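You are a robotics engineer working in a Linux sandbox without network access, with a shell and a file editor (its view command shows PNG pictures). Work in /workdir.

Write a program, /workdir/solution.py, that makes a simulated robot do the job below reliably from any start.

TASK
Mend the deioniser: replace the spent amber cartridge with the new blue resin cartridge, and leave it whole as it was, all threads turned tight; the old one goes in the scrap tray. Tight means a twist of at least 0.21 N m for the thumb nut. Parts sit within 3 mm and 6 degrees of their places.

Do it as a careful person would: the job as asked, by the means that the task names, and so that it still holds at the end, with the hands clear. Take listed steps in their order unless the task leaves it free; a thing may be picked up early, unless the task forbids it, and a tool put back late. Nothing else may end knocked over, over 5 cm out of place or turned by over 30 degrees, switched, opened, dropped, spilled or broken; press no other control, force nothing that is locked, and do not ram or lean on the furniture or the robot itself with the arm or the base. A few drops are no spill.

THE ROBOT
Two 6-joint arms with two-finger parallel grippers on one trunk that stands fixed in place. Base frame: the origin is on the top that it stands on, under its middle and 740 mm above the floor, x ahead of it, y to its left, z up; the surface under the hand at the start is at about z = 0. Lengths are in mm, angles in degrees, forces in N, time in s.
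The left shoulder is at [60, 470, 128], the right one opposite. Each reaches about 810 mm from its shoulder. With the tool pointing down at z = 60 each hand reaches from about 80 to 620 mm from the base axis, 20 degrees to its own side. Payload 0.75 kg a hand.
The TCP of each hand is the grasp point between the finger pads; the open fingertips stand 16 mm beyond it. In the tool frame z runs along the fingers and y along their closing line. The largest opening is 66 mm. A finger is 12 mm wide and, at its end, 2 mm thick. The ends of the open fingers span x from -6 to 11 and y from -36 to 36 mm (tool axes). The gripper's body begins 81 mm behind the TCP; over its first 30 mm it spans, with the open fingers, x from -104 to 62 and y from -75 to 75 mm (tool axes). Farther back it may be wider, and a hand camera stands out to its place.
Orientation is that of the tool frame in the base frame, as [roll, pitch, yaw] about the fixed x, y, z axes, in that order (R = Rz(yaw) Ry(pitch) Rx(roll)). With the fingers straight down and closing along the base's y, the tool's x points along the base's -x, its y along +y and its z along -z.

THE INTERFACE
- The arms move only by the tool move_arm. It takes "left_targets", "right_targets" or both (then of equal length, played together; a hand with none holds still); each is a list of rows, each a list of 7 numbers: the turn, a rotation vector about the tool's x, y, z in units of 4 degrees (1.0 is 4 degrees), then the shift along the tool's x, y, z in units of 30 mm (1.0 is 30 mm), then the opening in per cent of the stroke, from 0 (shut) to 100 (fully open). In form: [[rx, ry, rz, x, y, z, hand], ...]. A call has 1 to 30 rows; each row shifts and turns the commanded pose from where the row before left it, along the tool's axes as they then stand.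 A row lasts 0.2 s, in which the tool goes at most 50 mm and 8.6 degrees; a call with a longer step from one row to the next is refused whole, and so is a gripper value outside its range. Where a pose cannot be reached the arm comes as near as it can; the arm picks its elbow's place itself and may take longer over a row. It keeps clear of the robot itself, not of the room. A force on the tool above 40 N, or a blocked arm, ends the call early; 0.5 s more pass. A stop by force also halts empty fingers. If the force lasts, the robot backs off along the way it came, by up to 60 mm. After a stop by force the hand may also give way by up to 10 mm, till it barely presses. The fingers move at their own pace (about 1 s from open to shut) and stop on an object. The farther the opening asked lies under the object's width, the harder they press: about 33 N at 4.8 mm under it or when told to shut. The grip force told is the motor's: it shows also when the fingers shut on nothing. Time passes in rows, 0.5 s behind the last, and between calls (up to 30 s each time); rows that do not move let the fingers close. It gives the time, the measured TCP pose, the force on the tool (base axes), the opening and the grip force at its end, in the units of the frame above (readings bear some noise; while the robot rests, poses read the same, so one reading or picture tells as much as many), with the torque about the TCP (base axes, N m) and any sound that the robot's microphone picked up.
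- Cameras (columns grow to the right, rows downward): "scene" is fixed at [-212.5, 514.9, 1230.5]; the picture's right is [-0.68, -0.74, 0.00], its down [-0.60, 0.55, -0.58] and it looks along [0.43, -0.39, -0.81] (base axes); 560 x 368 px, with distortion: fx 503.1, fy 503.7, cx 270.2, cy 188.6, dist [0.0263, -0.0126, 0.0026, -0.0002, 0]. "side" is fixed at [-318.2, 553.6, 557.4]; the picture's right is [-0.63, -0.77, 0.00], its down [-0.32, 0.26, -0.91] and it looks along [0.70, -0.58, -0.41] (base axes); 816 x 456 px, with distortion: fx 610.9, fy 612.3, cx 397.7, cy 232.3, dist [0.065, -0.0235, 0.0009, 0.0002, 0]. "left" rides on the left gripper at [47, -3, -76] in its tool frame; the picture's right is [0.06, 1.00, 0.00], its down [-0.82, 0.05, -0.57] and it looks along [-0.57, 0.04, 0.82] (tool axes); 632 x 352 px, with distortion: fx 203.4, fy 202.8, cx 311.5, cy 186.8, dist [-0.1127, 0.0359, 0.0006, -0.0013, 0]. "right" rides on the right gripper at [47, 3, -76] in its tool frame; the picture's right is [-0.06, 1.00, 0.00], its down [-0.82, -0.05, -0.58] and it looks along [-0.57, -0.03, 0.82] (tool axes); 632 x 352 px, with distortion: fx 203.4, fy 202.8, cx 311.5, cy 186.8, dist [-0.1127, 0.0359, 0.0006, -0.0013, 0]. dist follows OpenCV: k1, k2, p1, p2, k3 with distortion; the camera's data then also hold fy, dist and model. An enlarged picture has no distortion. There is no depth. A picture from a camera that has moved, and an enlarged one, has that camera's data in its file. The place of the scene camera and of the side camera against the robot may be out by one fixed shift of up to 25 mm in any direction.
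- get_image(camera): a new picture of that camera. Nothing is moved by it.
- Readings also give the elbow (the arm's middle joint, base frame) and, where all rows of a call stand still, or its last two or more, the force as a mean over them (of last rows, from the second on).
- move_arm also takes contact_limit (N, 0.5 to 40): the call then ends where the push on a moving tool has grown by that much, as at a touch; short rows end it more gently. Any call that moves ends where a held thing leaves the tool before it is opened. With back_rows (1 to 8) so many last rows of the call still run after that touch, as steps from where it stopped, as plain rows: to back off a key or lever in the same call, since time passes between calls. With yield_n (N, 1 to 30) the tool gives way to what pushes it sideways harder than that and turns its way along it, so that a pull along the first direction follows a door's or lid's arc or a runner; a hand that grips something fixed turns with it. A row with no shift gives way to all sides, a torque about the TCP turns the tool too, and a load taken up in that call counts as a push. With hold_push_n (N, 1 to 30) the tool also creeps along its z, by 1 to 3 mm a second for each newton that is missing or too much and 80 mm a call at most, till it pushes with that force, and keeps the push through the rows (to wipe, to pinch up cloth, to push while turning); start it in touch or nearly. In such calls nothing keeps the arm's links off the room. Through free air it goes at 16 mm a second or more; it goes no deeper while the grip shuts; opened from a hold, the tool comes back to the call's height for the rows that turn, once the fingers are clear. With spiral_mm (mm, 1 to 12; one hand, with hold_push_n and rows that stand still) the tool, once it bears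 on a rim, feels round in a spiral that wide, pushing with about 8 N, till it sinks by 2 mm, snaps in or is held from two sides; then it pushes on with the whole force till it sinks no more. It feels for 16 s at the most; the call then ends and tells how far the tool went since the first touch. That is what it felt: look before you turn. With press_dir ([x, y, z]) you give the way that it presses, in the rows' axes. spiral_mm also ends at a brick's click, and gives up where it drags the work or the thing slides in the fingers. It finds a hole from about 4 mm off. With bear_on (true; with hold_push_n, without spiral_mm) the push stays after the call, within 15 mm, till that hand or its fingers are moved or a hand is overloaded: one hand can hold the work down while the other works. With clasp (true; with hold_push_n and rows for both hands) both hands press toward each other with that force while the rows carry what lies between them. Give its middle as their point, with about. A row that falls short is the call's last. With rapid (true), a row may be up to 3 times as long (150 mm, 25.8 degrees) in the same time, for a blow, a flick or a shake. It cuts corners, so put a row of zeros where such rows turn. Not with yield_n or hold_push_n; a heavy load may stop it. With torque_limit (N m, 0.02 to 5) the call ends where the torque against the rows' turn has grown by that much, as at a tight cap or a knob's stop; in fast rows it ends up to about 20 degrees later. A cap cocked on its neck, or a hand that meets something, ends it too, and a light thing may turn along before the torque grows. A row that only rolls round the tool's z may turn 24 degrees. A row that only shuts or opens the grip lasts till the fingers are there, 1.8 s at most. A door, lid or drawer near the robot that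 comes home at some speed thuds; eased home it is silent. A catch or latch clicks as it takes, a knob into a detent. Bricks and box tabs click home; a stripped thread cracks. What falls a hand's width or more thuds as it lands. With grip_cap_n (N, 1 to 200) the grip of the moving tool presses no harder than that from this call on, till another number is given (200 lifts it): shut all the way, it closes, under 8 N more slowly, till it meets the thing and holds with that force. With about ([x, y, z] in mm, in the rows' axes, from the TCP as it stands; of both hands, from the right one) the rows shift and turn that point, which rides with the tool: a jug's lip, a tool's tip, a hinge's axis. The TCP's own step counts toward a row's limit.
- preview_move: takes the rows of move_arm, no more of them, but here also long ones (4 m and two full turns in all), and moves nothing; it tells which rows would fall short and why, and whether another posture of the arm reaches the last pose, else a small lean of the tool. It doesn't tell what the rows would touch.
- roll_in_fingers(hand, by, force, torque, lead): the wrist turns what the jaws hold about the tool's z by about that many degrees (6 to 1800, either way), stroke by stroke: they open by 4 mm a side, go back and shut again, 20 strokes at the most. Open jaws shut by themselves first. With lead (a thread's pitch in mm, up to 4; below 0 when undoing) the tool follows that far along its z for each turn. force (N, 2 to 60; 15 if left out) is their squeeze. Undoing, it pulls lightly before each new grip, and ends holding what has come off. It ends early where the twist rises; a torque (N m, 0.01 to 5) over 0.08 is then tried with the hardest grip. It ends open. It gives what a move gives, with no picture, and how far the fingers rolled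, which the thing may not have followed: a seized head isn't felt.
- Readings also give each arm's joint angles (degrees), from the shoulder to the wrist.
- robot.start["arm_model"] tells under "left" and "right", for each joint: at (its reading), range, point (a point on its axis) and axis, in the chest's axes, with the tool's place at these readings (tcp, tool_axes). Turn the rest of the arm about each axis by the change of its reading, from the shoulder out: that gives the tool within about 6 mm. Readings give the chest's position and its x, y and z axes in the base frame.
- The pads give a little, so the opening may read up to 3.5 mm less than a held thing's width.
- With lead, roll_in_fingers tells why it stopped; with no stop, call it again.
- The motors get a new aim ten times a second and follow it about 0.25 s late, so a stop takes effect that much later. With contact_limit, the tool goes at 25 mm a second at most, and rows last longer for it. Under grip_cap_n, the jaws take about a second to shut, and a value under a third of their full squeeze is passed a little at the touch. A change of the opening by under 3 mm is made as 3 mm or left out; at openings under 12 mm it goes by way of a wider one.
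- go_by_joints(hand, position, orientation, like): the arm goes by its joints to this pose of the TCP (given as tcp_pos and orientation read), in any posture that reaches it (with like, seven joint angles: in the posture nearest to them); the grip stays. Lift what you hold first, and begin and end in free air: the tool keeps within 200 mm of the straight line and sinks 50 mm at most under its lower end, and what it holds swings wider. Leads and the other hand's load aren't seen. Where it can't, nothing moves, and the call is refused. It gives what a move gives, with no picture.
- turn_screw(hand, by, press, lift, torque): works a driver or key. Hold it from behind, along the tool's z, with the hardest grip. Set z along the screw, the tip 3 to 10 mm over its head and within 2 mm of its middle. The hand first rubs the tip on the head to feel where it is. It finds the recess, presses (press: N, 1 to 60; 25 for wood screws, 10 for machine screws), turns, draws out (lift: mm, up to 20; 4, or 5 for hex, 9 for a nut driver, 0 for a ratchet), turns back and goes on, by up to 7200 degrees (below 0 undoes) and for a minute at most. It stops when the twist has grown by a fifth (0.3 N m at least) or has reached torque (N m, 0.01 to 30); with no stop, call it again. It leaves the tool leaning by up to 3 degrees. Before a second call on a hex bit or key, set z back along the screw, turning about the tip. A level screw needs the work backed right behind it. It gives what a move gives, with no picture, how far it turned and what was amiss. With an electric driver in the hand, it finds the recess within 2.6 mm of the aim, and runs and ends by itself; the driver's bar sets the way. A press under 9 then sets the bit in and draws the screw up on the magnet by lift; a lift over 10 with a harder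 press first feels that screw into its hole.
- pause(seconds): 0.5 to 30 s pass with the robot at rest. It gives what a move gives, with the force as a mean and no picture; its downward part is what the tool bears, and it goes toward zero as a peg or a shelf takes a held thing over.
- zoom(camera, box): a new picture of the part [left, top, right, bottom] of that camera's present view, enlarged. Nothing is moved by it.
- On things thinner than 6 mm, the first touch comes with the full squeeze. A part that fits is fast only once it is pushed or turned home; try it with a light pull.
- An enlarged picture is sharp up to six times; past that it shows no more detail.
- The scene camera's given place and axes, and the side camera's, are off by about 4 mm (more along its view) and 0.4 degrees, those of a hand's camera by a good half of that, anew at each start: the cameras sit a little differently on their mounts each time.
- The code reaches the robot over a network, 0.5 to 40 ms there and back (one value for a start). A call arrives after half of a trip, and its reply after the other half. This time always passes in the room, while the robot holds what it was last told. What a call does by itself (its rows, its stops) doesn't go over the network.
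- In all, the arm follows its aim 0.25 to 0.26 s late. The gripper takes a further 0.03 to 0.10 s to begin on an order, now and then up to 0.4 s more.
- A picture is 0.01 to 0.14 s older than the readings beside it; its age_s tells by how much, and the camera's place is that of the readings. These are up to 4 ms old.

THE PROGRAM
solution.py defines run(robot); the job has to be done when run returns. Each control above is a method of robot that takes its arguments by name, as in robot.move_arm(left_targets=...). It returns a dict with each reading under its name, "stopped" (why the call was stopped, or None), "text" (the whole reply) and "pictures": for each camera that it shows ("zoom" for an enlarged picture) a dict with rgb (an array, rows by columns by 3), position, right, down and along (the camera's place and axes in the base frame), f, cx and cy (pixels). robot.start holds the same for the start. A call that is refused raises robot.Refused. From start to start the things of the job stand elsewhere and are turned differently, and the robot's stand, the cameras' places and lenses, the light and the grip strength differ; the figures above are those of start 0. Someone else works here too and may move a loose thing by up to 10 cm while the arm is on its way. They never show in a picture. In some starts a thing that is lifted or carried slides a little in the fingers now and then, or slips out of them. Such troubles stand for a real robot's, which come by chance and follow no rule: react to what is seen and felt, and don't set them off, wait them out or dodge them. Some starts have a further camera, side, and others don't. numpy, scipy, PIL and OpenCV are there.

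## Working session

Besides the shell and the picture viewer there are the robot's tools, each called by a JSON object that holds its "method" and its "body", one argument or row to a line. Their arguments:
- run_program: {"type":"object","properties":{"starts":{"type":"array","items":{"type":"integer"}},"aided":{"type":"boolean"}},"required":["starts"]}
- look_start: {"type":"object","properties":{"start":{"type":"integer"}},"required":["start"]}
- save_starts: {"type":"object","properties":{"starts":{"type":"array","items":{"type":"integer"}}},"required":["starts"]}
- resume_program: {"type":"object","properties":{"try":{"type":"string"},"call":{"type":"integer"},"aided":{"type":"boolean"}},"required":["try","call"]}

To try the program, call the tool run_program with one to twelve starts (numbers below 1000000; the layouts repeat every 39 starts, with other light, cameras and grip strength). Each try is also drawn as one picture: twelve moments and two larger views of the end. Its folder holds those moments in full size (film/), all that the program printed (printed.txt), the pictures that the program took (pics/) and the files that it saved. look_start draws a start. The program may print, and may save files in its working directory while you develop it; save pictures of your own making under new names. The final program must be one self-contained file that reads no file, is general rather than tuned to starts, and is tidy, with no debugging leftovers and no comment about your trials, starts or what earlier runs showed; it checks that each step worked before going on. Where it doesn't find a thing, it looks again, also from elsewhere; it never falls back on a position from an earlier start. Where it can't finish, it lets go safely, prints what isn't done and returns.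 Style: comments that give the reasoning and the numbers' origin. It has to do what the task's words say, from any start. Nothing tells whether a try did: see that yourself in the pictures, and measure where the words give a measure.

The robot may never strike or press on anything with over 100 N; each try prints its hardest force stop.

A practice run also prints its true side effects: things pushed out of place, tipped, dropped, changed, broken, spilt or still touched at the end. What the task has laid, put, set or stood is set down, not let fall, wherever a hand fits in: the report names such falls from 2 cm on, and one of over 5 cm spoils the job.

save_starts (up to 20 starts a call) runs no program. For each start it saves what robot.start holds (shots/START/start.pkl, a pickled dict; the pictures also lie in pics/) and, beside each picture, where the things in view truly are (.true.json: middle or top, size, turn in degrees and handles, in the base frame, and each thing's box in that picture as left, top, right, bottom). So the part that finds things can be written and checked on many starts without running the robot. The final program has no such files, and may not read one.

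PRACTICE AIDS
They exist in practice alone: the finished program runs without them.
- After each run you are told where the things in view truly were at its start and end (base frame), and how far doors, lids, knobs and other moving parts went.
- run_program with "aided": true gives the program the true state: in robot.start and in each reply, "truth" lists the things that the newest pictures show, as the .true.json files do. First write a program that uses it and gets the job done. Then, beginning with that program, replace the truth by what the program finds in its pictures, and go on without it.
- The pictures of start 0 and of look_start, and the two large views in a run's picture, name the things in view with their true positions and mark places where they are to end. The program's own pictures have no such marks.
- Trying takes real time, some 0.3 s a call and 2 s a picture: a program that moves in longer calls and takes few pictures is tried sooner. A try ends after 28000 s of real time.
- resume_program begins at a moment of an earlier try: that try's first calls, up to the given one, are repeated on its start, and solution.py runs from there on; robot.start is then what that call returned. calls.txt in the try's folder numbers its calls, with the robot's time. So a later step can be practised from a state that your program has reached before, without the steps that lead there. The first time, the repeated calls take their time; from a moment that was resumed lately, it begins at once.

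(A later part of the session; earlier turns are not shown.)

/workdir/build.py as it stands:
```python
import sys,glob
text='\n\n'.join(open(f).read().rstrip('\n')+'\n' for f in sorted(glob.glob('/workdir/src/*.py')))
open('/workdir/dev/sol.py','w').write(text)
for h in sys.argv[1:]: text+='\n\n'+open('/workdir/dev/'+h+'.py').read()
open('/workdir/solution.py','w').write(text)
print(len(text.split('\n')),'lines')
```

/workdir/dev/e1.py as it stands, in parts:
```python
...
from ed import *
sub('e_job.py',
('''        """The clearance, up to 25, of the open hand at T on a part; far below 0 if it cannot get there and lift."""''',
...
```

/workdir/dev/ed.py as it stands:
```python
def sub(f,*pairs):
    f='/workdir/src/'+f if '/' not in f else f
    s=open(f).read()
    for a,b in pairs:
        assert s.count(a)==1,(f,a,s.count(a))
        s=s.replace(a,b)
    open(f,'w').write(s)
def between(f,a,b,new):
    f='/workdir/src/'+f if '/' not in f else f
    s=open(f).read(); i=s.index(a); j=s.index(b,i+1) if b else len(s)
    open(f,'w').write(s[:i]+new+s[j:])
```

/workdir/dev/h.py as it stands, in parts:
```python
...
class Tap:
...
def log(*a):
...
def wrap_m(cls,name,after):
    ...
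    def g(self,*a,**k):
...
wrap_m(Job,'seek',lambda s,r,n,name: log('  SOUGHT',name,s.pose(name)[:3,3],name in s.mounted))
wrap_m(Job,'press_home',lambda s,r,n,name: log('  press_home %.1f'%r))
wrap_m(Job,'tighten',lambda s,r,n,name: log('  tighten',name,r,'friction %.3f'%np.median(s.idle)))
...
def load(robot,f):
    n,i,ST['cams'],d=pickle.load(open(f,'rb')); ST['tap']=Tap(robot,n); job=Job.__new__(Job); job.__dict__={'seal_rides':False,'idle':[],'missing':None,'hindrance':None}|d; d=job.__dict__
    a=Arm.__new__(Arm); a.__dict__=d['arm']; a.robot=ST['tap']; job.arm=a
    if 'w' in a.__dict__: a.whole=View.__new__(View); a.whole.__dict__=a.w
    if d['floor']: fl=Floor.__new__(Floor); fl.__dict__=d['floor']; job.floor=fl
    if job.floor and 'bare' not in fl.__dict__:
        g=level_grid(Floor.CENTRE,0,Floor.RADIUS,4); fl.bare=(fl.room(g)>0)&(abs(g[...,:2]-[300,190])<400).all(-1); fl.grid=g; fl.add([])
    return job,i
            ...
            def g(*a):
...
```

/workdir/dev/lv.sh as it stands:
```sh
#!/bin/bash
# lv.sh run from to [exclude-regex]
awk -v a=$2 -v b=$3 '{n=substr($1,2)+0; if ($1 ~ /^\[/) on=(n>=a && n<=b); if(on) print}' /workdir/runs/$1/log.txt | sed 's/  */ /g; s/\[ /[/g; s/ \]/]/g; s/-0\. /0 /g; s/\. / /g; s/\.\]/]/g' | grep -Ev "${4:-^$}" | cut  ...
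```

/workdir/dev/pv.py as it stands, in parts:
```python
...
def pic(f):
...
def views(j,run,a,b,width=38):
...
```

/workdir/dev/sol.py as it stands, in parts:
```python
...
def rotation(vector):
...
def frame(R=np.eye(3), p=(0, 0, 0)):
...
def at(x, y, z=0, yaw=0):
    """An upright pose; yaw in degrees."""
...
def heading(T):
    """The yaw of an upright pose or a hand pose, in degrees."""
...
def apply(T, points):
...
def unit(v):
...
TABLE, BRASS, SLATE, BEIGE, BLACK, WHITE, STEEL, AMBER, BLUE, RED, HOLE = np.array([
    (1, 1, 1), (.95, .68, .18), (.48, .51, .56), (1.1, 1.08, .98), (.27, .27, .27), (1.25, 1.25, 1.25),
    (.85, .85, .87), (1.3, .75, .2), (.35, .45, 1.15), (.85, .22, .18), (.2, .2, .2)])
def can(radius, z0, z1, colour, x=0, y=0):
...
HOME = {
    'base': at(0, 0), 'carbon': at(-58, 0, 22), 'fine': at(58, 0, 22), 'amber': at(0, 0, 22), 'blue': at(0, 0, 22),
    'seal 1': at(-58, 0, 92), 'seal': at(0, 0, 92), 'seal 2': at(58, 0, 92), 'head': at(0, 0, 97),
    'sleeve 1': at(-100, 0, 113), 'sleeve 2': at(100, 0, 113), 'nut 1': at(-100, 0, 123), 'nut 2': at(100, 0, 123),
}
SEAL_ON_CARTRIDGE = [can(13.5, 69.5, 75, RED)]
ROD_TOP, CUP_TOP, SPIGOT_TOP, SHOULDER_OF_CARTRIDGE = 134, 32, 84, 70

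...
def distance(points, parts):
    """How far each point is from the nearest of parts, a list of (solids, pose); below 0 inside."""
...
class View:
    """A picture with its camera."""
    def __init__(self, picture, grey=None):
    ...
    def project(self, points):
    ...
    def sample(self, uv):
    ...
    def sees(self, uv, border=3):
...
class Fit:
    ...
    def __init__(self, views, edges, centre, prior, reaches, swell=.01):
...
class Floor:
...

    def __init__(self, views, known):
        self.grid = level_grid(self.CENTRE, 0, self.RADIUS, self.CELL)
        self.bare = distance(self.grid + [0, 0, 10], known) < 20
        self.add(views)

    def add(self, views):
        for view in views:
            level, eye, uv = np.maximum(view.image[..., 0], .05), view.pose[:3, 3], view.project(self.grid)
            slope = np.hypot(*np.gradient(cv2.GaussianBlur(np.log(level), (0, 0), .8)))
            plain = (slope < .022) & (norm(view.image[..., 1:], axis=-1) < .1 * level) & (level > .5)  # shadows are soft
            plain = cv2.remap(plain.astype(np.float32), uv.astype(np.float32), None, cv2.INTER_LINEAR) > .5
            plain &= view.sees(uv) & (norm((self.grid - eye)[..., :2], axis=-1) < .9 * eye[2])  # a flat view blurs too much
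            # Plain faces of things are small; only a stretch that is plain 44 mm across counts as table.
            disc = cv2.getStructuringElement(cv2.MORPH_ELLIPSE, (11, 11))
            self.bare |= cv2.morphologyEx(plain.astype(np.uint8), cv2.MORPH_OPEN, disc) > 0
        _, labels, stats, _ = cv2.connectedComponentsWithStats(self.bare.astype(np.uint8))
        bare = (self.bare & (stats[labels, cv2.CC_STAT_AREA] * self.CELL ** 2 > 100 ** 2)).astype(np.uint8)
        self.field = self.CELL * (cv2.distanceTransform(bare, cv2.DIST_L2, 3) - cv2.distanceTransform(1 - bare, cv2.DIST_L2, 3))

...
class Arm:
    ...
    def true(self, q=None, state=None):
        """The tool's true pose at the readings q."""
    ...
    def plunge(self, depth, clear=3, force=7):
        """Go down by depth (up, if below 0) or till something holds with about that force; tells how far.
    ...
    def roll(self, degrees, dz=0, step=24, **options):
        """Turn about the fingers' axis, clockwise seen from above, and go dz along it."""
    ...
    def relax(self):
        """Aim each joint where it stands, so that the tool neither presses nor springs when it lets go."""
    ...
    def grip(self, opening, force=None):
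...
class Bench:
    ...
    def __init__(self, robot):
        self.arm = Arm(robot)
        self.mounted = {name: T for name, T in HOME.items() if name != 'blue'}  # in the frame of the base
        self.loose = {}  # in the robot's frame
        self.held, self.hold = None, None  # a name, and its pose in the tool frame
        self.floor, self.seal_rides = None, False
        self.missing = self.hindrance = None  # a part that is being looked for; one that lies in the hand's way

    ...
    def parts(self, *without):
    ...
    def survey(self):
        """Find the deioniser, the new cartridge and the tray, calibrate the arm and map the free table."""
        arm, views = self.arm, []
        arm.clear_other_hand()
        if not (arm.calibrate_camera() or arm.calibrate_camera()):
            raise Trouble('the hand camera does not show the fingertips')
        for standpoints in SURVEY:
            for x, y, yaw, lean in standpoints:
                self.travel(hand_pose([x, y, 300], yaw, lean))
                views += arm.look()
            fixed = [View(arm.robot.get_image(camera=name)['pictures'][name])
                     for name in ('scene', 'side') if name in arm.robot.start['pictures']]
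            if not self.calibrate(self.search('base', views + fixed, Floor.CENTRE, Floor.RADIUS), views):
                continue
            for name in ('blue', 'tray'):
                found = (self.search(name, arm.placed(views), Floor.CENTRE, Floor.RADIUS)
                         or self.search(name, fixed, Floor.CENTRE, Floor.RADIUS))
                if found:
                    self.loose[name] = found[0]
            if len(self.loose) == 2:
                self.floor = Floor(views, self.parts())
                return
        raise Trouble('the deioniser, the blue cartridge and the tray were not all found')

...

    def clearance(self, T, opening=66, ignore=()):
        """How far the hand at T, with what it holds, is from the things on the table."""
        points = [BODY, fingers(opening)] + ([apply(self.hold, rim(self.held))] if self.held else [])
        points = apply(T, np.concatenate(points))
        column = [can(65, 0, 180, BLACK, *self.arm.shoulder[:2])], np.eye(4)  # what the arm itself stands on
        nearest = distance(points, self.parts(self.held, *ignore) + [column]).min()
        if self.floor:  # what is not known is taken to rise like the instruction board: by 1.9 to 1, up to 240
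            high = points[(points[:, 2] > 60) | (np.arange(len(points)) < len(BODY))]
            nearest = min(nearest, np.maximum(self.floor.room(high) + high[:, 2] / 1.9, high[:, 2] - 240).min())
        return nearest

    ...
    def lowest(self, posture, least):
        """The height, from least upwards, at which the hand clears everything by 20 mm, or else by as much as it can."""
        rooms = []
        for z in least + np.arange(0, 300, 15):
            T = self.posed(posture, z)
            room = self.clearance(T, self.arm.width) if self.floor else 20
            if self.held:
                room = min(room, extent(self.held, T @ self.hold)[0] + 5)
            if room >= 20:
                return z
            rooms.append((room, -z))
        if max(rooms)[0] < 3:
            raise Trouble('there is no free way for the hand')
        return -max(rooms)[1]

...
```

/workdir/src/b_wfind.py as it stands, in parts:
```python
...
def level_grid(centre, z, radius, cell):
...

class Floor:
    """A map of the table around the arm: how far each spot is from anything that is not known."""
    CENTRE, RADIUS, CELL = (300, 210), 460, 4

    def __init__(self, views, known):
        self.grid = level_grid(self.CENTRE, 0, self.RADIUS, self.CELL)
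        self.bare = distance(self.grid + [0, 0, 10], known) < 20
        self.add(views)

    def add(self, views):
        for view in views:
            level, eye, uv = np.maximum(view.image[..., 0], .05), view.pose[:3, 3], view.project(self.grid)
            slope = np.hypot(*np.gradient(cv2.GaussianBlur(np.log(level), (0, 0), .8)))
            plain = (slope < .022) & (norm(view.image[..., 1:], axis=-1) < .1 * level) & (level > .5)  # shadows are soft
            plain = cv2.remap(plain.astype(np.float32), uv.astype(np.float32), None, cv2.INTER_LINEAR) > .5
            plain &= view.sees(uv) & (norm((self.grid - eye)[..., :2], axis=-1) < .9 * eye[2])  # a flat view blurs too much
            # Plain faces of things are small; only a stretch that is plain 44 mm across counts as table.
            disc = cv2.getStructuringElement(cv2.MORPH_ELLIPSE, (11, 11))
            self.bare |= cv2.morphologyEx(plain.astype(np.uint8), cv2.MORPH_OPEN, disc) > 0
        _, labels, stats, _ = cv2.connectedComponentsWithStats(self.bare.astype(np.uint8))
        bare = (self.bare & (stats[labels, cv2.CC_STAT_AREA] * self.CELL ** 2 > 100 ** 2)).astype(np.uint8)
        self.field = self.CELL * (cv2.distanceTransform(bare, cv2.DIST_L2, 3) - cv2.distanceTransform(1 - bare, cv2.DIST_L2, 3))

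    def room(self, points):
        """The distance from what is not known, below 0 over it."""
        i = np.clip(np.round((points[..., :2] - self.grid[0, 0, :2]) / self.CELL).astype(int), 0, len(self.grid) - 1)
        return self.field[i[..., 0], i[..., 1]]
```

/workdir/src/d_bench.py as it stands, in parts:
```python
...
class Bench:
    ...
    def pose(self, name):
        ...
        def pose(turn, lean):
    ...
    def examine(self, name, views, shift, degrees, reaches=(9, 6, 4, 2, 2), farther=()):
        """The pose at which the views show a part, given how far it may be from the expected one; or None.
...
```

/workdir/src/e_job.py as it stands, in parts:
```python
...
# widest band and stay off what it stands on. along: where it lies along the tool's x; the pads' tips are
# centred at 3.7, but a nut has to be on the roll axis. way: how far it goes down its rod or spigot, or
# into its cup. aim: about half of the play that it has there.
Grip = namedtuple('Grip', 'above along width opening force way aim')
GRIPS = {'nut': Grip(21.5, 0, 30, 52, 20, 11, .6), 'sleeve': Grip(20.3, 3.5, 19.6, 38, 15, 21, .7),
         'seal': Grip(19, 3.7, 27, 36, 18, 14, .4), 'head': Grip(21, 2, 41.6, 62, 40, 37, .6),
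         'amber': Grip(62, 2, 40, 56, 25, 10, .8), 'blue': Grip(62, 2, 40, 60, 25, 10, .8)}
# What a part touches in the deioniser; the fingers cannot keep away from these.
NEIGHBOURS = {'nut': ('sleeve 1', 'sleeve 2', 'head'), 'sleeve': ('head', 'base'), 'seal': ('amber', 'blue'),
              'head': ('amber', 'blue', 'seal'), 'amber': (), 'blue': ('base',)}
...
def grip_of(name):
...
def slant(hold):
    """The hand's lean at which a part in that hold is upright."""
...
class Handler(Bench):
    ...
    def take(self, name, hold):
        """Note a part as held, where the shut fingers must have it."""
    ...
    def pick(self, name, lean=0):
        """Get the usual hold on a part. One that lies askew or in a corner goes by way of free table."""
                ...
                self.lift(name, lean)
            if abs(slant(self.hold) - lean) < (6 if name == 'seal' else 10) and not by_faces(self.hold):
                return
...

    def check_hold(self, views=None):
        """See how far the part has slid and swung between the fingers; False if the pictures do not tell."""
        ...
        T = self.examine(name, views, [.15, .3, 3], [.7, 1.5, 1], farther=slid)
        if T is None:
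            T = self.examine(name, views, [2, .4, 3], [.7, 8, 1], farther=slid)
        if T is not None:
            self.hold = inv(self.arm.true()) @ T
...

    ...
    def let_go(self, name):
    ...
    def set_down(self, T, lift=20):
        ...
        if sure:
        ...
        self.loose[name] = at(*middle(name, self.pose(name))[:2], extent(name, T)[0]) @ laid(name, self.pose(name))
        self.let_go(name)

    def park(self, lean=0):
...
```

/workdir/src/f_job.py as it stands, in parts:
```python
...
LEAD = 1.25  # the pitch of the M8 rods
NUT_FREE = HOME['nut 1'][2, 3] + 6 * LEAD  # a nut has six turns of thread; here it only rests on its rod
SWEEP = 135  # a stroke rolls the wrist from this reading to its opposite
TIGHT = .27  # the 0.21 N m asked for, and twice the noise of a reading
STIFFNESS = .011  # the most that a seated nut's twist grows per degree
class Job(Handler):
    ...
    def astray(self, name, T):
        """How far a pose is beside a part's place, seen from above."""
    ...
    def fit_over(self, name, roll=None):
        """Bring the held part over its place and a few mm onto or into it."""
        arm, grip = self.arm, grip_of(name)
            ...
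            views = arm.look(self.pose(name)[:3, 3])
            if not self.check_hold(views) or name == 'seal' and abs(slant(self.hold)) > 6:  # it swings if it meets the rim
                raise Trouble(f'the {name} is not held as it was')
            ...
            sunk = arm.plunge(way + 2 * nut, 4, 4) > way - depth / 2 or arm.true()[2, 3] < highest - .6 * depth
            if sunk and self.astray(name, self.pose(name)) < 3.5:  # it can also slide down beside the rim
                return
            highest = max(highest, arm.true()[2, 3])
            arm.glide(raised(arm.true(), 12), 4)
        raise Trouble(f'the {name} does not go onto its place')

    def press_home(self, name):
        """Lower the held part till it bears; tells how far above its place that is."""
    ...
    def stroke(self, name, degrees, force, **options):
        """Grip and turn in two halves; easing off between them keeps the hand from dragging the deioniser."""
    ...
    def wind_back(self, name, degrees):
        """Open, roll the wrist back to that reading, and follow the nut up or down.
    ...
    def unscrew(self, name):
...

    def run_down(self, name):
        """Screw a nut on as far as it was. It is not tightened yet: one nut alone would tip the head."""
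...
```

```bash
cd /workdir && ls runs/074_start116/pics | grep png | sed -n 50,80p | tr '\n' ' '; echo; awk '($4=="get_image"||$4=="zoom")' runs/074_start116/calls.txt | sed -n 50,80p | awk '{printf "%s:%s ",$1,$4}'; head -c 600 runs/074_start116/pics/358_left.json
```

```text
351_zoom.png 355_left.png 358_left.png 359_zoom.png 365_zoom.png 367_zoom.png 369_left.png 371_zoom.png 382_left.png 383_zoom.png 386_left.png 387_zoom.png 393_zoom.png 395_zoom.png 398_left.png 399_zoom.png 400_scene.png 405_left.png 406_zoom.png 407_scene.png 412_zoom.png 419_left.png 420_zoom.png 429_zoom.png 431_zoom.png 433_left.png 434_zoom.png 447_left.png 448_zoom.png 449_left.png 450_zoom.png 
325:zoom 327:zoom 329:get_image 331:zoom 341:get_image 342:zoom 345:get_image 346:zoom 352:zoom 354:zoom 356:get_image 357:zoom 358:get_image 363:get_image 364:zoom 365:get_image 370:zoom 377:get_image 378:zoom 386:zoom 388:zoom 390:get_image 391:zoom 404:get_image 405:zoom 406:get_image 407:zoom 410:get_image 411:zoom 417:get_image 418:zoom {"position": [375.4, 216.4, 190.6], "right": [0.8415, -0.5397, 0.0218], "down": [-0.3521, -0.5176, 0.7799], "along": [-0.4097, -0.664, -0.6256], "f": 203.4, "cx": 311.5, "cy": 186.8, "fy": 202.8, "dist": [-0.1127, 0.0359, 0.0006, -0.0013, 0], "model": "radial", "age_s": 0.042}
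```

```bash
cd /workdir/dev && sed -i 's/356,357/398,399/' t15.py && python t15.py
```

```text
[ 1.3 -1.  61.8] True
8 0.0946969696969697 50 [ 1.2 -1.1 70.8] [ 0.   0.  -1.  -0.2  0.1 -0. ]
8 0.1934826883910387 95 [-6.4 -1.1 67.2] [ 0.2 -2.1  2.2 -7.6  0.7 -0.2]
12 0.10237659963436929 56 [ 1.2 -1.2 74.1] [ 0.1 -0.  -0.3 -0.1  0.2 -0. ]
12 0.10564663023679417 58 [ 2.7 -1.1 74.2] [ 0.2  0.7 -0.4  1.   0.2  0. ]
17 0.0873440285204991 49 [ 1.5 -1.3 78.2] [ 0.1 -0.   0.6  0.3  0.3  0. ]
17 0.11492281303602059 67 [ 6.5 -1.2 80.3] [ 0.1  1.7 -1.6  4.9 -0.1  0.1]
20 0.0896551724137931 52 [ 2.2 -1.2 80. ] [ 0.  -0.   1.8  1.4  0.   0. ]
20 0.11070780399274047 61 [ 2.2 -1.2 82. ] [ 0.  -0.5 -0.2  2.   0.   0. ]
22 0.09844559585492228 57 [ 2.4 -1.3 80.8] [ 0.  -0.   3.   1.6  0.1  0. ]
22 0.12937062937062938 74 [ 6.  -1.2 84.5] [ 0.   0.7 -0.9  5.5 -0.2  0.1]
28 0.2283464566929134 116 [ 0.5 -1.3 94.6] [ 0.   0.  -4.8 -1.1  0.  -0. ]
28 0.2431865828092243 116 [-3.6 -1.4 92.9] [-0.1 -1.3 -3.3 -5.   0.2 -0. ]
```

View /workdir/v/g.png

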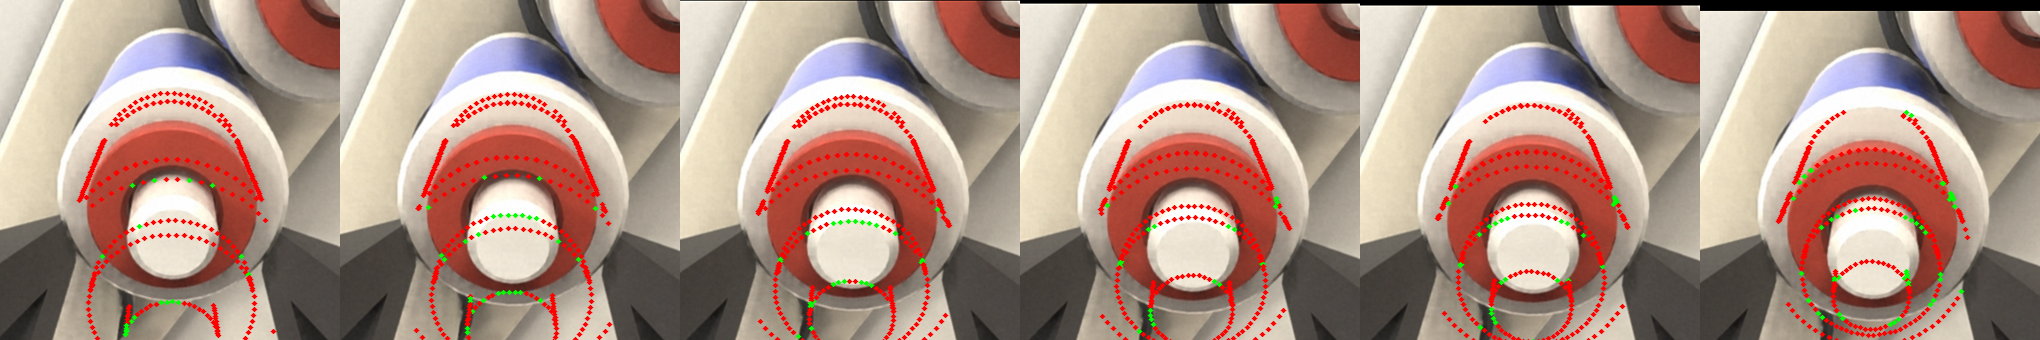

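View /workdir/runs/074_start115/film.png

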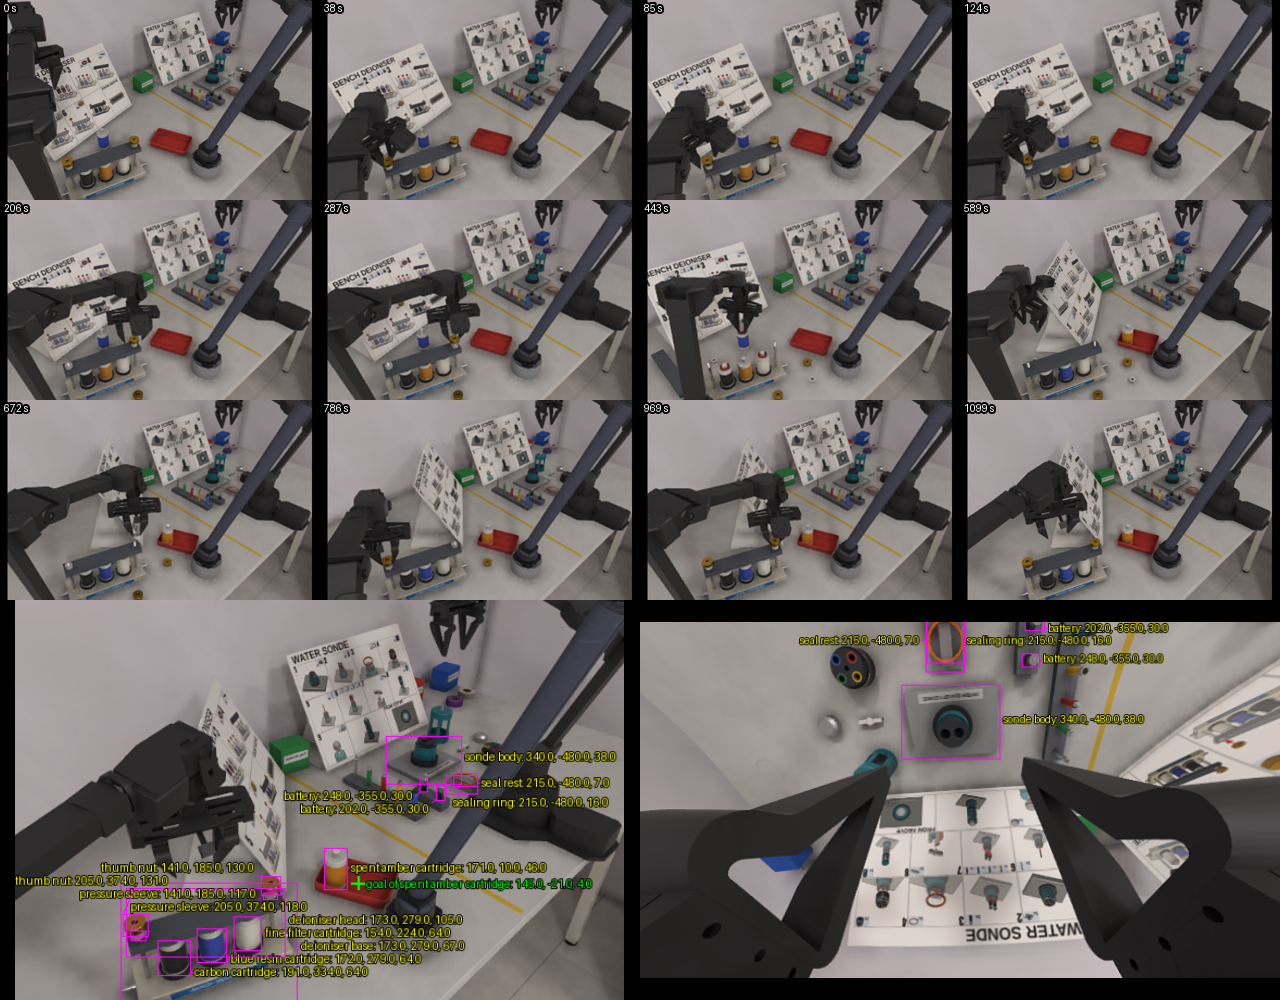

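```bash
cd /workdir && dev/lv.sh 074_start115 388 440 "settle|grip" | head -70; python - <<'E'
import json,glob
for s in range(0,39):
    for cam in ('scene',):
        f=glob.glob(f'/workdir/shots/{s}/pics/*{cam}.true.json')
        if not f: continue
        t=json.load(open(f[0]))
        t=t if isinstance(t,list) else t.get('things',t)
        if s==0: print([ (x['name'],x.get('centre',x.get('top')),x.get('size')) for x in t])
E
```

```text
[389] sight [-0.1 0 0 0 0 -0] sc 0.92/1011 L0.90 True 
[389] ex blue [-0.1 0.1 0.6 0 0.1 0] sc 0.91/414 L0.89 
[389] seated blue True [0 -0.2 0.6 -0.1 0 0]
[389] == STEP 9 move_seal
[391] sight [0 0 -0.1 0 0 0] sc 0.96/929 L0.94 True 
[391] ex blue [0 0 0 0 0 -0] sc 0.99/328 L0.98 
[391] ex seal [0.5 0.5 2.2 -1.2 0.2 -0] sc 0.96/120 L0.91 
[391] == STEP 10 put_on head
[392] travel [371.6 443.6 63] roll 6 r 312 err [1.6 10.4 -0.9 1.1 0 0.1]
[393] ## MOVED deioniser head [381 447 8] [458 491 8] 2.0 0
[395] ex head [-0.4 5.8 0.2 0 0 0.8] sc 0.34/65 L0.02 of 13 first 0.34 total None
[396] travel [308.1 448.8 222] roll 0 r 248 err [-0.7 5.8 0.7 1 -0.2 0.1]
[397] search head [(array([453.9, 493.6]), 2)]
[398] travel [455.1 460.1 164.1] roll 93 r 395 err [2.3 1.4 -0.4 0 0.5 -0.1]
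[399] search head [(array([453.3, 493.3]), 2), (array([495.6, 494.8]), 2)]
[399] SOUGHT head [453.3 493.3 -0.4] False
[400] travel [442 492.9 61.5] roll -1 r 382 err [-1.9 4.9 -0.7 0.4 -0.4 0.7]
[403] ex head [-0.3 0.2 -0.2 0 0 -0.2] sc 0.92/167 L0.90 
[409] plunge 18.1 of 17.6 n2 Fz 0.9 z 21.6
[414] ex head [0.1 0 0.4 0.1 0 -0.1] sc 0.99/146 L0.90 
[417] ex head [0.2 -0.1 -0.3 0 0.1 0.1] sc 0.99/147 L0.97 
[417] hold head [12.1 -0.1 19] [-27.7 0.3] True
[418] travel [321 409 42.1] roll -31 r 267 err [-0.9 -1.3 -0.1 -0.6 0 0.2]
[420] ex head [0 -0.2 -0.3 0.1 0.1 0] sc 0.78/118 L0.62 
[420] hold head [12.1 -0.2 19.4] [-27.8 0.3] True
[423] plunge 5.6 of 12.8 n2 Fz 12.5 z 24.0
[427] travel [323.3 407.9 63] roll -31 r 270 err [0.1 -0.9 0.3 -0.1 0.2 -0]
[430] ex head [1.2 -1.2 1.3 0 0 -0.3] sc 0.78/136 L0.74 
[433] plunge 17.3 of 16.6 n2 Fz 0.5 z 21.2
[438] ex head [0.4 -0.2 0.4 -0.2 -0.1 -0.1] sc 0.74/104 L0.69 
[('deioniser base', [277.0, 216.0, 67.0], [282.0, 84.0, 134.0]), ('carbon cartridge', [292.0, 272.0, 64.0], [40.0, 40.0, 84.0]), ('blue resin cartridge', [445.0, 102.0, 42.0], [40.0, 40.0, 84.0]), ('fine filter cartridge', [262.0, 160.0, 64.0], [40.0, 40.0, 84.0]), ('deioniser head', [277.0, 216.0, 105.0], [230.0, 42.0, 16.0]), ('pressure sleeve', [302.0, 313.0, 118.0], [19.0, 19.0, 10.0]), ('pressure sleeve', [252.0, 119.0, 118.0], [19.0, 19.0, 10.0]), ('thumb nut', [302.0, 313.0, 131.0], [29.0, 29.0, 16.0]), ('thumb nut', [252.0, 119.0, 131.0], [29.0, 29.0, 16.0]), ('spent amber cartridge', [277.0, 216.0, 64.0], [40.0, 40.0, 84.0]), ('spent tray', [336.0, -62.0, 4.0], [84.0, 134.0]), ('sealing ring', [265.0, -430.0, 16.0], [53.0, 53.0, 4.0]), ('sonde body', [390.0, -430.0, 38.0], [160.0, 120.0, 76.0]), ('seal rest', [265.0, -430.0, 7.0], [52.0, 76.0, 14.0]), ('battery',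 [298.0, -305.0, 30.0], [14.0, 14.0, 50.0]), ('battery', [252.0, -305.0, 30.0], [14.0, 14.0, 50.0])]
```

```bash
cd /workdir/dev && cp -r ../src bak/src_074 && python - <<'E'
from ed import *
sub('b_wfind.py',("class Floor:",'''def find_board(views):
    """The instruction board, an A3 sheet that leans back by 27 degrees and faces the robot: the middle of its foot.

    It is brighter than the table along its foot and its sides.
    """
    t = np.linspace(.05, .95, 10)

    def border(inset):
        return np.concatenate([np.c_[420 * (t - .5), 0 * t, 0 * t + inset]]
                              + [np.c_[0 * t + side * (210 - inset), 0 * t, 297 * t] for side in (-1, 1)])
    places, rated = level_grid((500, 210), 0, 300, 10)[10:-10].reshape(-1, 1, 3), []
    for yaw in range(-105, -70, 5):
        T, merit = at(0, 0, 0, yaw) @ frame(rotation([np.radians(-27), 0, 0])), 0
        for view in views:
            inner, outer = (view.project(places + apply(T, border(inset))) for inset in (6, -10))
            step = np.clip(view.sample(inner)[..., 0] - view.sample(outer)[..., 0], -.05, .2)
            merit += (step * view.sees(inner) * view.sees(outer)).sum(1)
        rated.append((merit.max(), at(*places[merit.argmax(), 0]) @ T))
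    return max(rated, key=lambda item: item[0])[1]


class Floor:'''))
E
cd .. && python build.py h && cd dev && cat > t14.py <<'E'
from pv import *
import sys
TR={7:(598,295,-90),10:(541,150,-89),16:(569,199,-91),25:(474,270,-90),33:(530,181,-92),35:(547,291,-92),27:(540,142,-84),28:(520,114,-86),20:(553,191,-97),30:(574,202,-88),32:(527,112,-82),38:(570,113,-93)}
ims=[]
for d in sorted(glob.glob('/workdir/runs/06[14]_*')+glob.glob('/workdir/runs/074_*')):
    run=d.split('/')[-1]; s=int(run.split('start')[1]); j=load(d+'/step01.pkl')
    V=[v for n,v in views(j,run,1,40,66).items() if v.zoom==1]
    F=[View(pic(sorted(g)[0])) for g in (glob.glob(d+'/pics/*scene.png'),glob.glob(d+'/pics/*side.png')) if g]
    out=[]
    for W in (V[2:6],V[2:8],V[2:8]+F):
        t=time.time(); T=find_board(W)
        c=T[:3,3]+96.5*unit(T[:3,1]*[1,1,0]); out+=[c[:2],round(heading(T))]
    print(run,s%39,*out,TR.get(s%39,''),'%.1fs'%(time.time()-t))
    f=sorted(glob.glob(d+'/pics/*scene.png'))[0]; v=View(pic(f)); im=cv2.imread(f)
    cv2.polylines(im,[v.project(apply(T,[(-210,0,0),(210,0,0),(210,0,297),(-210,0,297)])).astype(np.int32)],True,(0,0,255),2); ims.append(cv2.resize(im,(280,184)))
while len(ims)%6: ims.append(ims[0]*0)
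cv2.imwrite('/workdir/v/g.png',np.vstack([np.hstack(ims[i:i+6]) for i in range(0,len(ims),6)]))
E
python t14.py
```

```text
1954 lines
061_start40 1 [556. 178.] -85 [556. 178.] -85 [556. 178.] -85  0.8s
061_start44 5 [625. 317.] -80 [615. 317.] -80 [615. 327.] -80  0.8s
061_start47 8 [556. 168.] -85 [556. 168.] -85 [556. 168.] -85  0.8s
061_start48 9 [636. 178.] -85 [636. 178.] -85 [626. 178.] -85  0.8s
061_start49 10 [546. 140.] -90 [536. 140.] -90 [536. 140.] -90 (541, 150, -89) 0.8s
061_start50 11 [605. 153.] -100 [605. 153.] -100 [605. 153.] -100  0.8s
061_start51 12 [586. 140.] -90 [586. 140.] -90 [596. 140.] -90  0.8s
061_start52 13 [616. 120.] -90 [616. 120.] -90 [606. 110.] -90  0.8s
061_start53 14 [556.  92.] -95 [556.  92.] -95 [556.  92.] -95  0.8s
061_start54 15 [576. 220.] -90 [576. 220.] -90 [576. 220.] -90  0.8s
061_start55 16 [586. 190.] -90 [576. 190.] -90 [576. 190.] -90 (569, 199, -91) 0.8s
061_start56 17 [566. 172.] -95 [566. 172.] -95 [556. 172.] -95  0.8s
064_start57 18 [576. 172.] -95 [576. 172.] -95 [576. 172.] -95  0.7s
064_start58 19 [526. 212.] -95 [526. 212.] -95 [526. 212.] -95  0.7s
064_start59 20 [555. 183.] -100 [555. 183.] -100 [566. 182.] -95 (553, 191, -97) 0.7s
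064_start60 21 [576. 132.] -95 [576. 132.] -95 [576. 132.] -95  0.7s
064_start61 22 [566. 132.] -95 [566. 130.] -90 [566. 130.] -90  0.8s
064_start62 23 [566. 102.] -95 [566. 102.] -95 [566. 102.] -95  0.8s
064_start63 24 [536. 160.] -90 [536. 160.] -90 [536. 160.] -90  0.7s
064_start65 26 [546. 150.] -90 [536. 150.] -90 [536. 150.] -90  0.8s
064_start66 27 [556. 148.] -85 [546. 148.] -85 [556. 138.] -85 (540, 142, -84) 0.8s
064_start67 28 [516. 110.] -90 [516. 108.] -85 [526. 108.] -85 (520, 114, -86) 0.8s
064_start68 29 [596. 150.] -90 [596. 150.] -90 [596. 150.] -90  0.8s
064_start70 31 [625. 177.] -80 [625. 177.] -80 [625. 177.] -80  0.7s
074_start105 27 [556. 148.] -85 [546. 138.] -85 [546. 138.] -85 (540, 142, -84) 0.8s
074_start106 28 [526. 118.] -85 [526. 118.] -85 [526. 108.] -85 (520, 114, -86) 0.7s
074_start107 29 [596. 160.] -90 [596. 160.] -90 [596. 150.] -90  0.7s
074_start108 30 [696. 210.] -90 [586. 230.] -90 [616. 218.] -85 (574, 202, -88) 0.8s
074_start109 31 [625. 167.] -80 [625. 167.] -80 [625. 167.] -80  0.7s
074_start110 32 [535. 127.] -80 [535. 127.] -80 [536. 118.] -85 (527, 112, -82) 0.7s
074_start111 33 [536. 172.] -95 [536. 172.] -95 [546. 170.] -90 (530, 181, -92) 0.8s
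074_start112 34 [576.  90.] -90 [576.  90.] -90 [586. 100.] -90  0.8s
074_start113 35 [556. 280.] -90 [556. 280.] -90 [536. 290.] -90 (547, 291, -92) 0.8s
074_start114 36 [596. 170.] -90 [596. 170.] -90 [596. 150.] -90  0.8s
074_start115 37 [505. 177.] -80 [505. 177.] -80 [505. 177.] -80  0.7s
074_start116 38 [566.  92.] -95 [566.  92.] -95 [566.  92.] -95 (570, 113, -93) 0.7s
```

```bash
cd /workdir/dev && python - <<'E'
from ed import *
sub('a_geom.py',("ROD_TOP, CUP_TOP, SPIGOT_TOP, SHOULDER_OF_CARTRIDGE = 134, 32, 84, 70",
"""# The instruction board with the easel behind it, in the frame of its sheet; 10 mm wider each way for the doubt in its place.
BOARD = [('box', np.array([0, 75, 148]), np.array([220, 65, 149]), WHITE)]
ROD_TOP, SHOULDER_OF_CARTRIDGE = 134, 70"""))
sub('b_wfind.py',("""    def __init__(self, views, known):
        self.grid = level_grid(self.CENTRE, 0, self.RADIUS, self.CELL)
        self.bare = distance(self.grid + [0, 0, 10], known) < 20
""","""    def __init__(self, views, known, board):
        self.grid = level_grid(self.CENTRE, 0, self.RADIUS, self.CELL)
        self.bare = distance(self.grid + [0, 0, 10], known) < 20
        self.covered = distance(self.grid, [board]) < 0  # from the side, bare table shows under the easel
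"""),
("""        _, labels, stats, _ = cv2""","""        self.bare &= ~self.covered
        _, labels, stats, _ = cv2"""))
sub('d_bench.py',("""        self.floor, self.seal_rides = None, False
""","""        self.fixtures = [([can(65, 0, 180, BLACK, *self.arm.shoulder[:2])], np.eye(4))]  # what the arm itself stands on
        self.floor, self.seal_rides = None, False
"""),
("""                self.floor = Floor(views, self.parts())
""","""                self.fixtures.append((BOARD, find_board(views)))
                self.floor = Floor(views, self.parts(), self.fixtures[-1])
"""),
('''    def clearance(self, T, opening=66, ignore=()):
        """How far the hand at T, with what it holds, is from the things on the table."""
''','''    def clearance(self, T, opening=66, ignore=(), trusted=60):
        """How far the hand at T, with what it holds, is from the things on the table.

        Up to the height trusted, the fingers and the part only go where the camera has just seen room for them.
        """
'''),
("""        column = [can(65, 0, 180, BLACK, *self.arm.shoulder[:2])], np.eye(4)  # what the arm itself stands on
        nearest = distance(points, self.parts(self.held, *ignore) + [column]).min()
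""","""        nearest = distance(points, self.parts(self.held, *ignore) + self.fixtures).min()
"""),
("(points[:, 2] > 60)","(points[:, 2] > trusted)"),
("room = self.clearance(T, self.arm.width) if self.floor else 20","room = self.clearance(T, self.arm.width, trusted=0) if self.floor else 20"))
E
grep -n "CUP_TOP\|SPIGOT_TOP" ../src/*.py *.py | grep -v "^sol.py" | head
```

```text
(no output)
```

```bash
cd /workdir/dev && python - <<'E'
from ed import *
sub('d_bench.py',("        Up to the height trusted, the fingers and the part only go where the camera has just seen room for them.\n",
"        Below the height trusted, the fingers are not held to the map of the floor: a part hides the floor beside it.\n"))
between('e_job.py',"# centred at 3.7","# What a part touches",'''# centred at 3.7, but a nut has to be on the roll axis. way: how far it goes down its rod or spigot, or
# into its cup. aim: about half of the play that it has there. askew: the degrees by which it may have
# swung in the fingers; the hand leans to make up for that, but not with a nut, which it has to roll.
Grip = namedtuple('Grip', 'above along width opening force way aim askew')
GRIPS = {'nut': Grip(21.5, 0, 30, 52, 20, 11, .6, 3), 'sleeve': Grip(20.3, 3.5, 19.6, 38, 15, 21, .7, 10),
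         'seal': Grip(19, 3.7, 27, 36, 18, 14, .4, 6), 'head': Grip(21, 2, 41.6, 62, 40, 37, .6, 10),
         'amber': Grip(62, 2, 40, 56, 25, 10, .8, 10), 'blue': Grip(62, 2, 40, 60, 25, 10, .8, 10)}
''')
sub('e_job.py',("< (6 if name == 'seal' else 10) and","< grip_of(name).askew and"),
("""        if T is None:
            T = self.examine(name, views, [2, .4, 3], [.7, 8, 1], farther=slid)
""","""        if T is None:  # it may also have brushed against something
            aside = [self.arm.true() @ at(x, 0) @ inv(self.arm.true()) @ P for x in (-8, 8) for P in [self.pose(name)] + slid]
            T = self.examine(name, views, [2, .4, 3], [.7, 8, 1], farther=slid + aside)
"""))
sub('f_job.py',("if not self.check_hold(views) or name == 'seal' and abs(slant(self.hold)) > 6:  # it swings if it meets the rim",
"if not self.check_hold(views) or abs(slant(self.hold)) > grip.askew:  # it can swing if it meets the rim"),
("""            if sunk and self.astray(name, self.pose(name)) < 3.5:  # it can also slide down beside the rim
                return
            highest = max(highest, arm.true()[2, 3])
""","""            highest = max(highest, arm.true()[2, 3])
            if sunk and self.astray(name, self.pose(name)) < 3.5:  # it can also slide down beside the rim
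                if not nut or self.catches(name):
                    return
"""),
('''        """Bring the held part over its place and a few mm onto or into it."""''',
'''        """Bring the held part over its place and a few mm onto or into it; a nut, till its thread has caught."""'''))
between('f_job.py',"    def run_down(","        self.let_go(name)\n        arm.cov",'''    def catches(self, name):
        """Give a nut on its rod's end the first stroke. A light pull tells whether it is safe to let go of it."""
        arm = self.arm
        self.held, self.mounted[name] = None, at(*HOME[name][:2, 3], NUT_FREE)
        self.stroke(name, np.degrees(arm.q[5]) + SWEEP, GRIPS['nut'].force, torque_limit=SEATING)
        if arm.plunge(-6, 3, 5) > 4.5:
            self.take(name, self.hold)
            return False
        arm.relax()
        return True

    def run_down(self, name):
        """Screw a nut on as far as it was. It is not tightened yet: one nut alone would tip the head."""
        arm = self.arm
        if name in self.mounted:  # an attempt that failed may have left it askew on the thread
            self.unscrew(name)
        self.pick(name)
        self.fit_over(name, SWEEP)
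        while True:
            self.wind_back(name, SWEEP)
            left = (self.mounted[name][2, 3] - HOME[name][2, 3]) / LEAD * 360 - 20  # the last 20 degrees are the tightening
            sweep = np.degrees(arm.q[5]) + SWEEP
            if not self.stroke(name, min(left, sweep), GRIPS['nut'].force, torque_limit=SEATING) or left < sweep + 10:
                break
''')
sub('f_job.py',("TIGHT = .27","SEATING = .15  # a rise in twist that a freely running nut, with about 0.06, does not give\nTIGHT = .27"))
sub('/workdir/dev/h.py',("if d['floor']: fl=Floor.__new__(Floor); fl.__dict__=d['floor']; job.floor=fl","if d['floor']: fl=Floor.__new__(Floor); fl.__dict__=d['floor']; job.floor=fl; fl.__dict__.setdefault('covered',fl.grid[...,0]<-1e9)\n    d.setdefault('fixtures',[([can(65, 0, 180, BLACK, *a.shoulder[:2])], np.eye(4))])"),
("wrap_m(Job,'press_home'","wrap_m(Job,'catches',lambda s,r,n,name: log('  catches',r))\nwrap_m(Job,'press_home'"))
E
cd .. && python build.py h; cat dev/sum.py
```

```text
1974 lines
import sys,re,glob
for d in sorted(glob.glob('/workdir/runs/'+sys.argv[1]+'*')):
    L=open(d+'/log.txt').read().split('\n'); step=-1; out=[]; tq=[]; last=[]; nset=0; pl={}
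    for l in L:
        m=re.search(r'== STEP (\d+)',l)
        if m: step=int(m[1])
        n=l.split(']')[0][1:]
        if ' XX ' in l: out.append('XX@%s'%n)
        if 'settle False' in l: nset+=1
        if re.search(r'sight .* False',l): out.append('sight@%s'%n)
        if re.search(r'hold .* False',l): out.append('hold@%s'%n)
        if 'SOUGHT' in l and 'tray' not in l: out.append('sought@%s'%n)
        if '## MOVED' in l and 'base' not in l: out.append('moved@%s'%n)
        if '!!' in l: out.append('!!@%s'%n)
        if 'plunge' in l: pl[step]=pl.get(step,0)+1
        m=re.search(r' M (-?[\d.]+)',l)
        if m and step==15: last.append(float(m[1]))
        m=re.search(r'tighten (nut \d) ([\d.]+) friction ([\d.]+)',l)
        if m: tq.append('%s:%d°%.2f'%(m[1][-1],float(m[2]),min(last[-2:])-float(m[3]))); last=[]
    print(d.split('start')[1],'settleF',nset,'plunges',''.join(str(min(pl.get(i,0),9)) for i in range(1,16)),*tq,*out)
```

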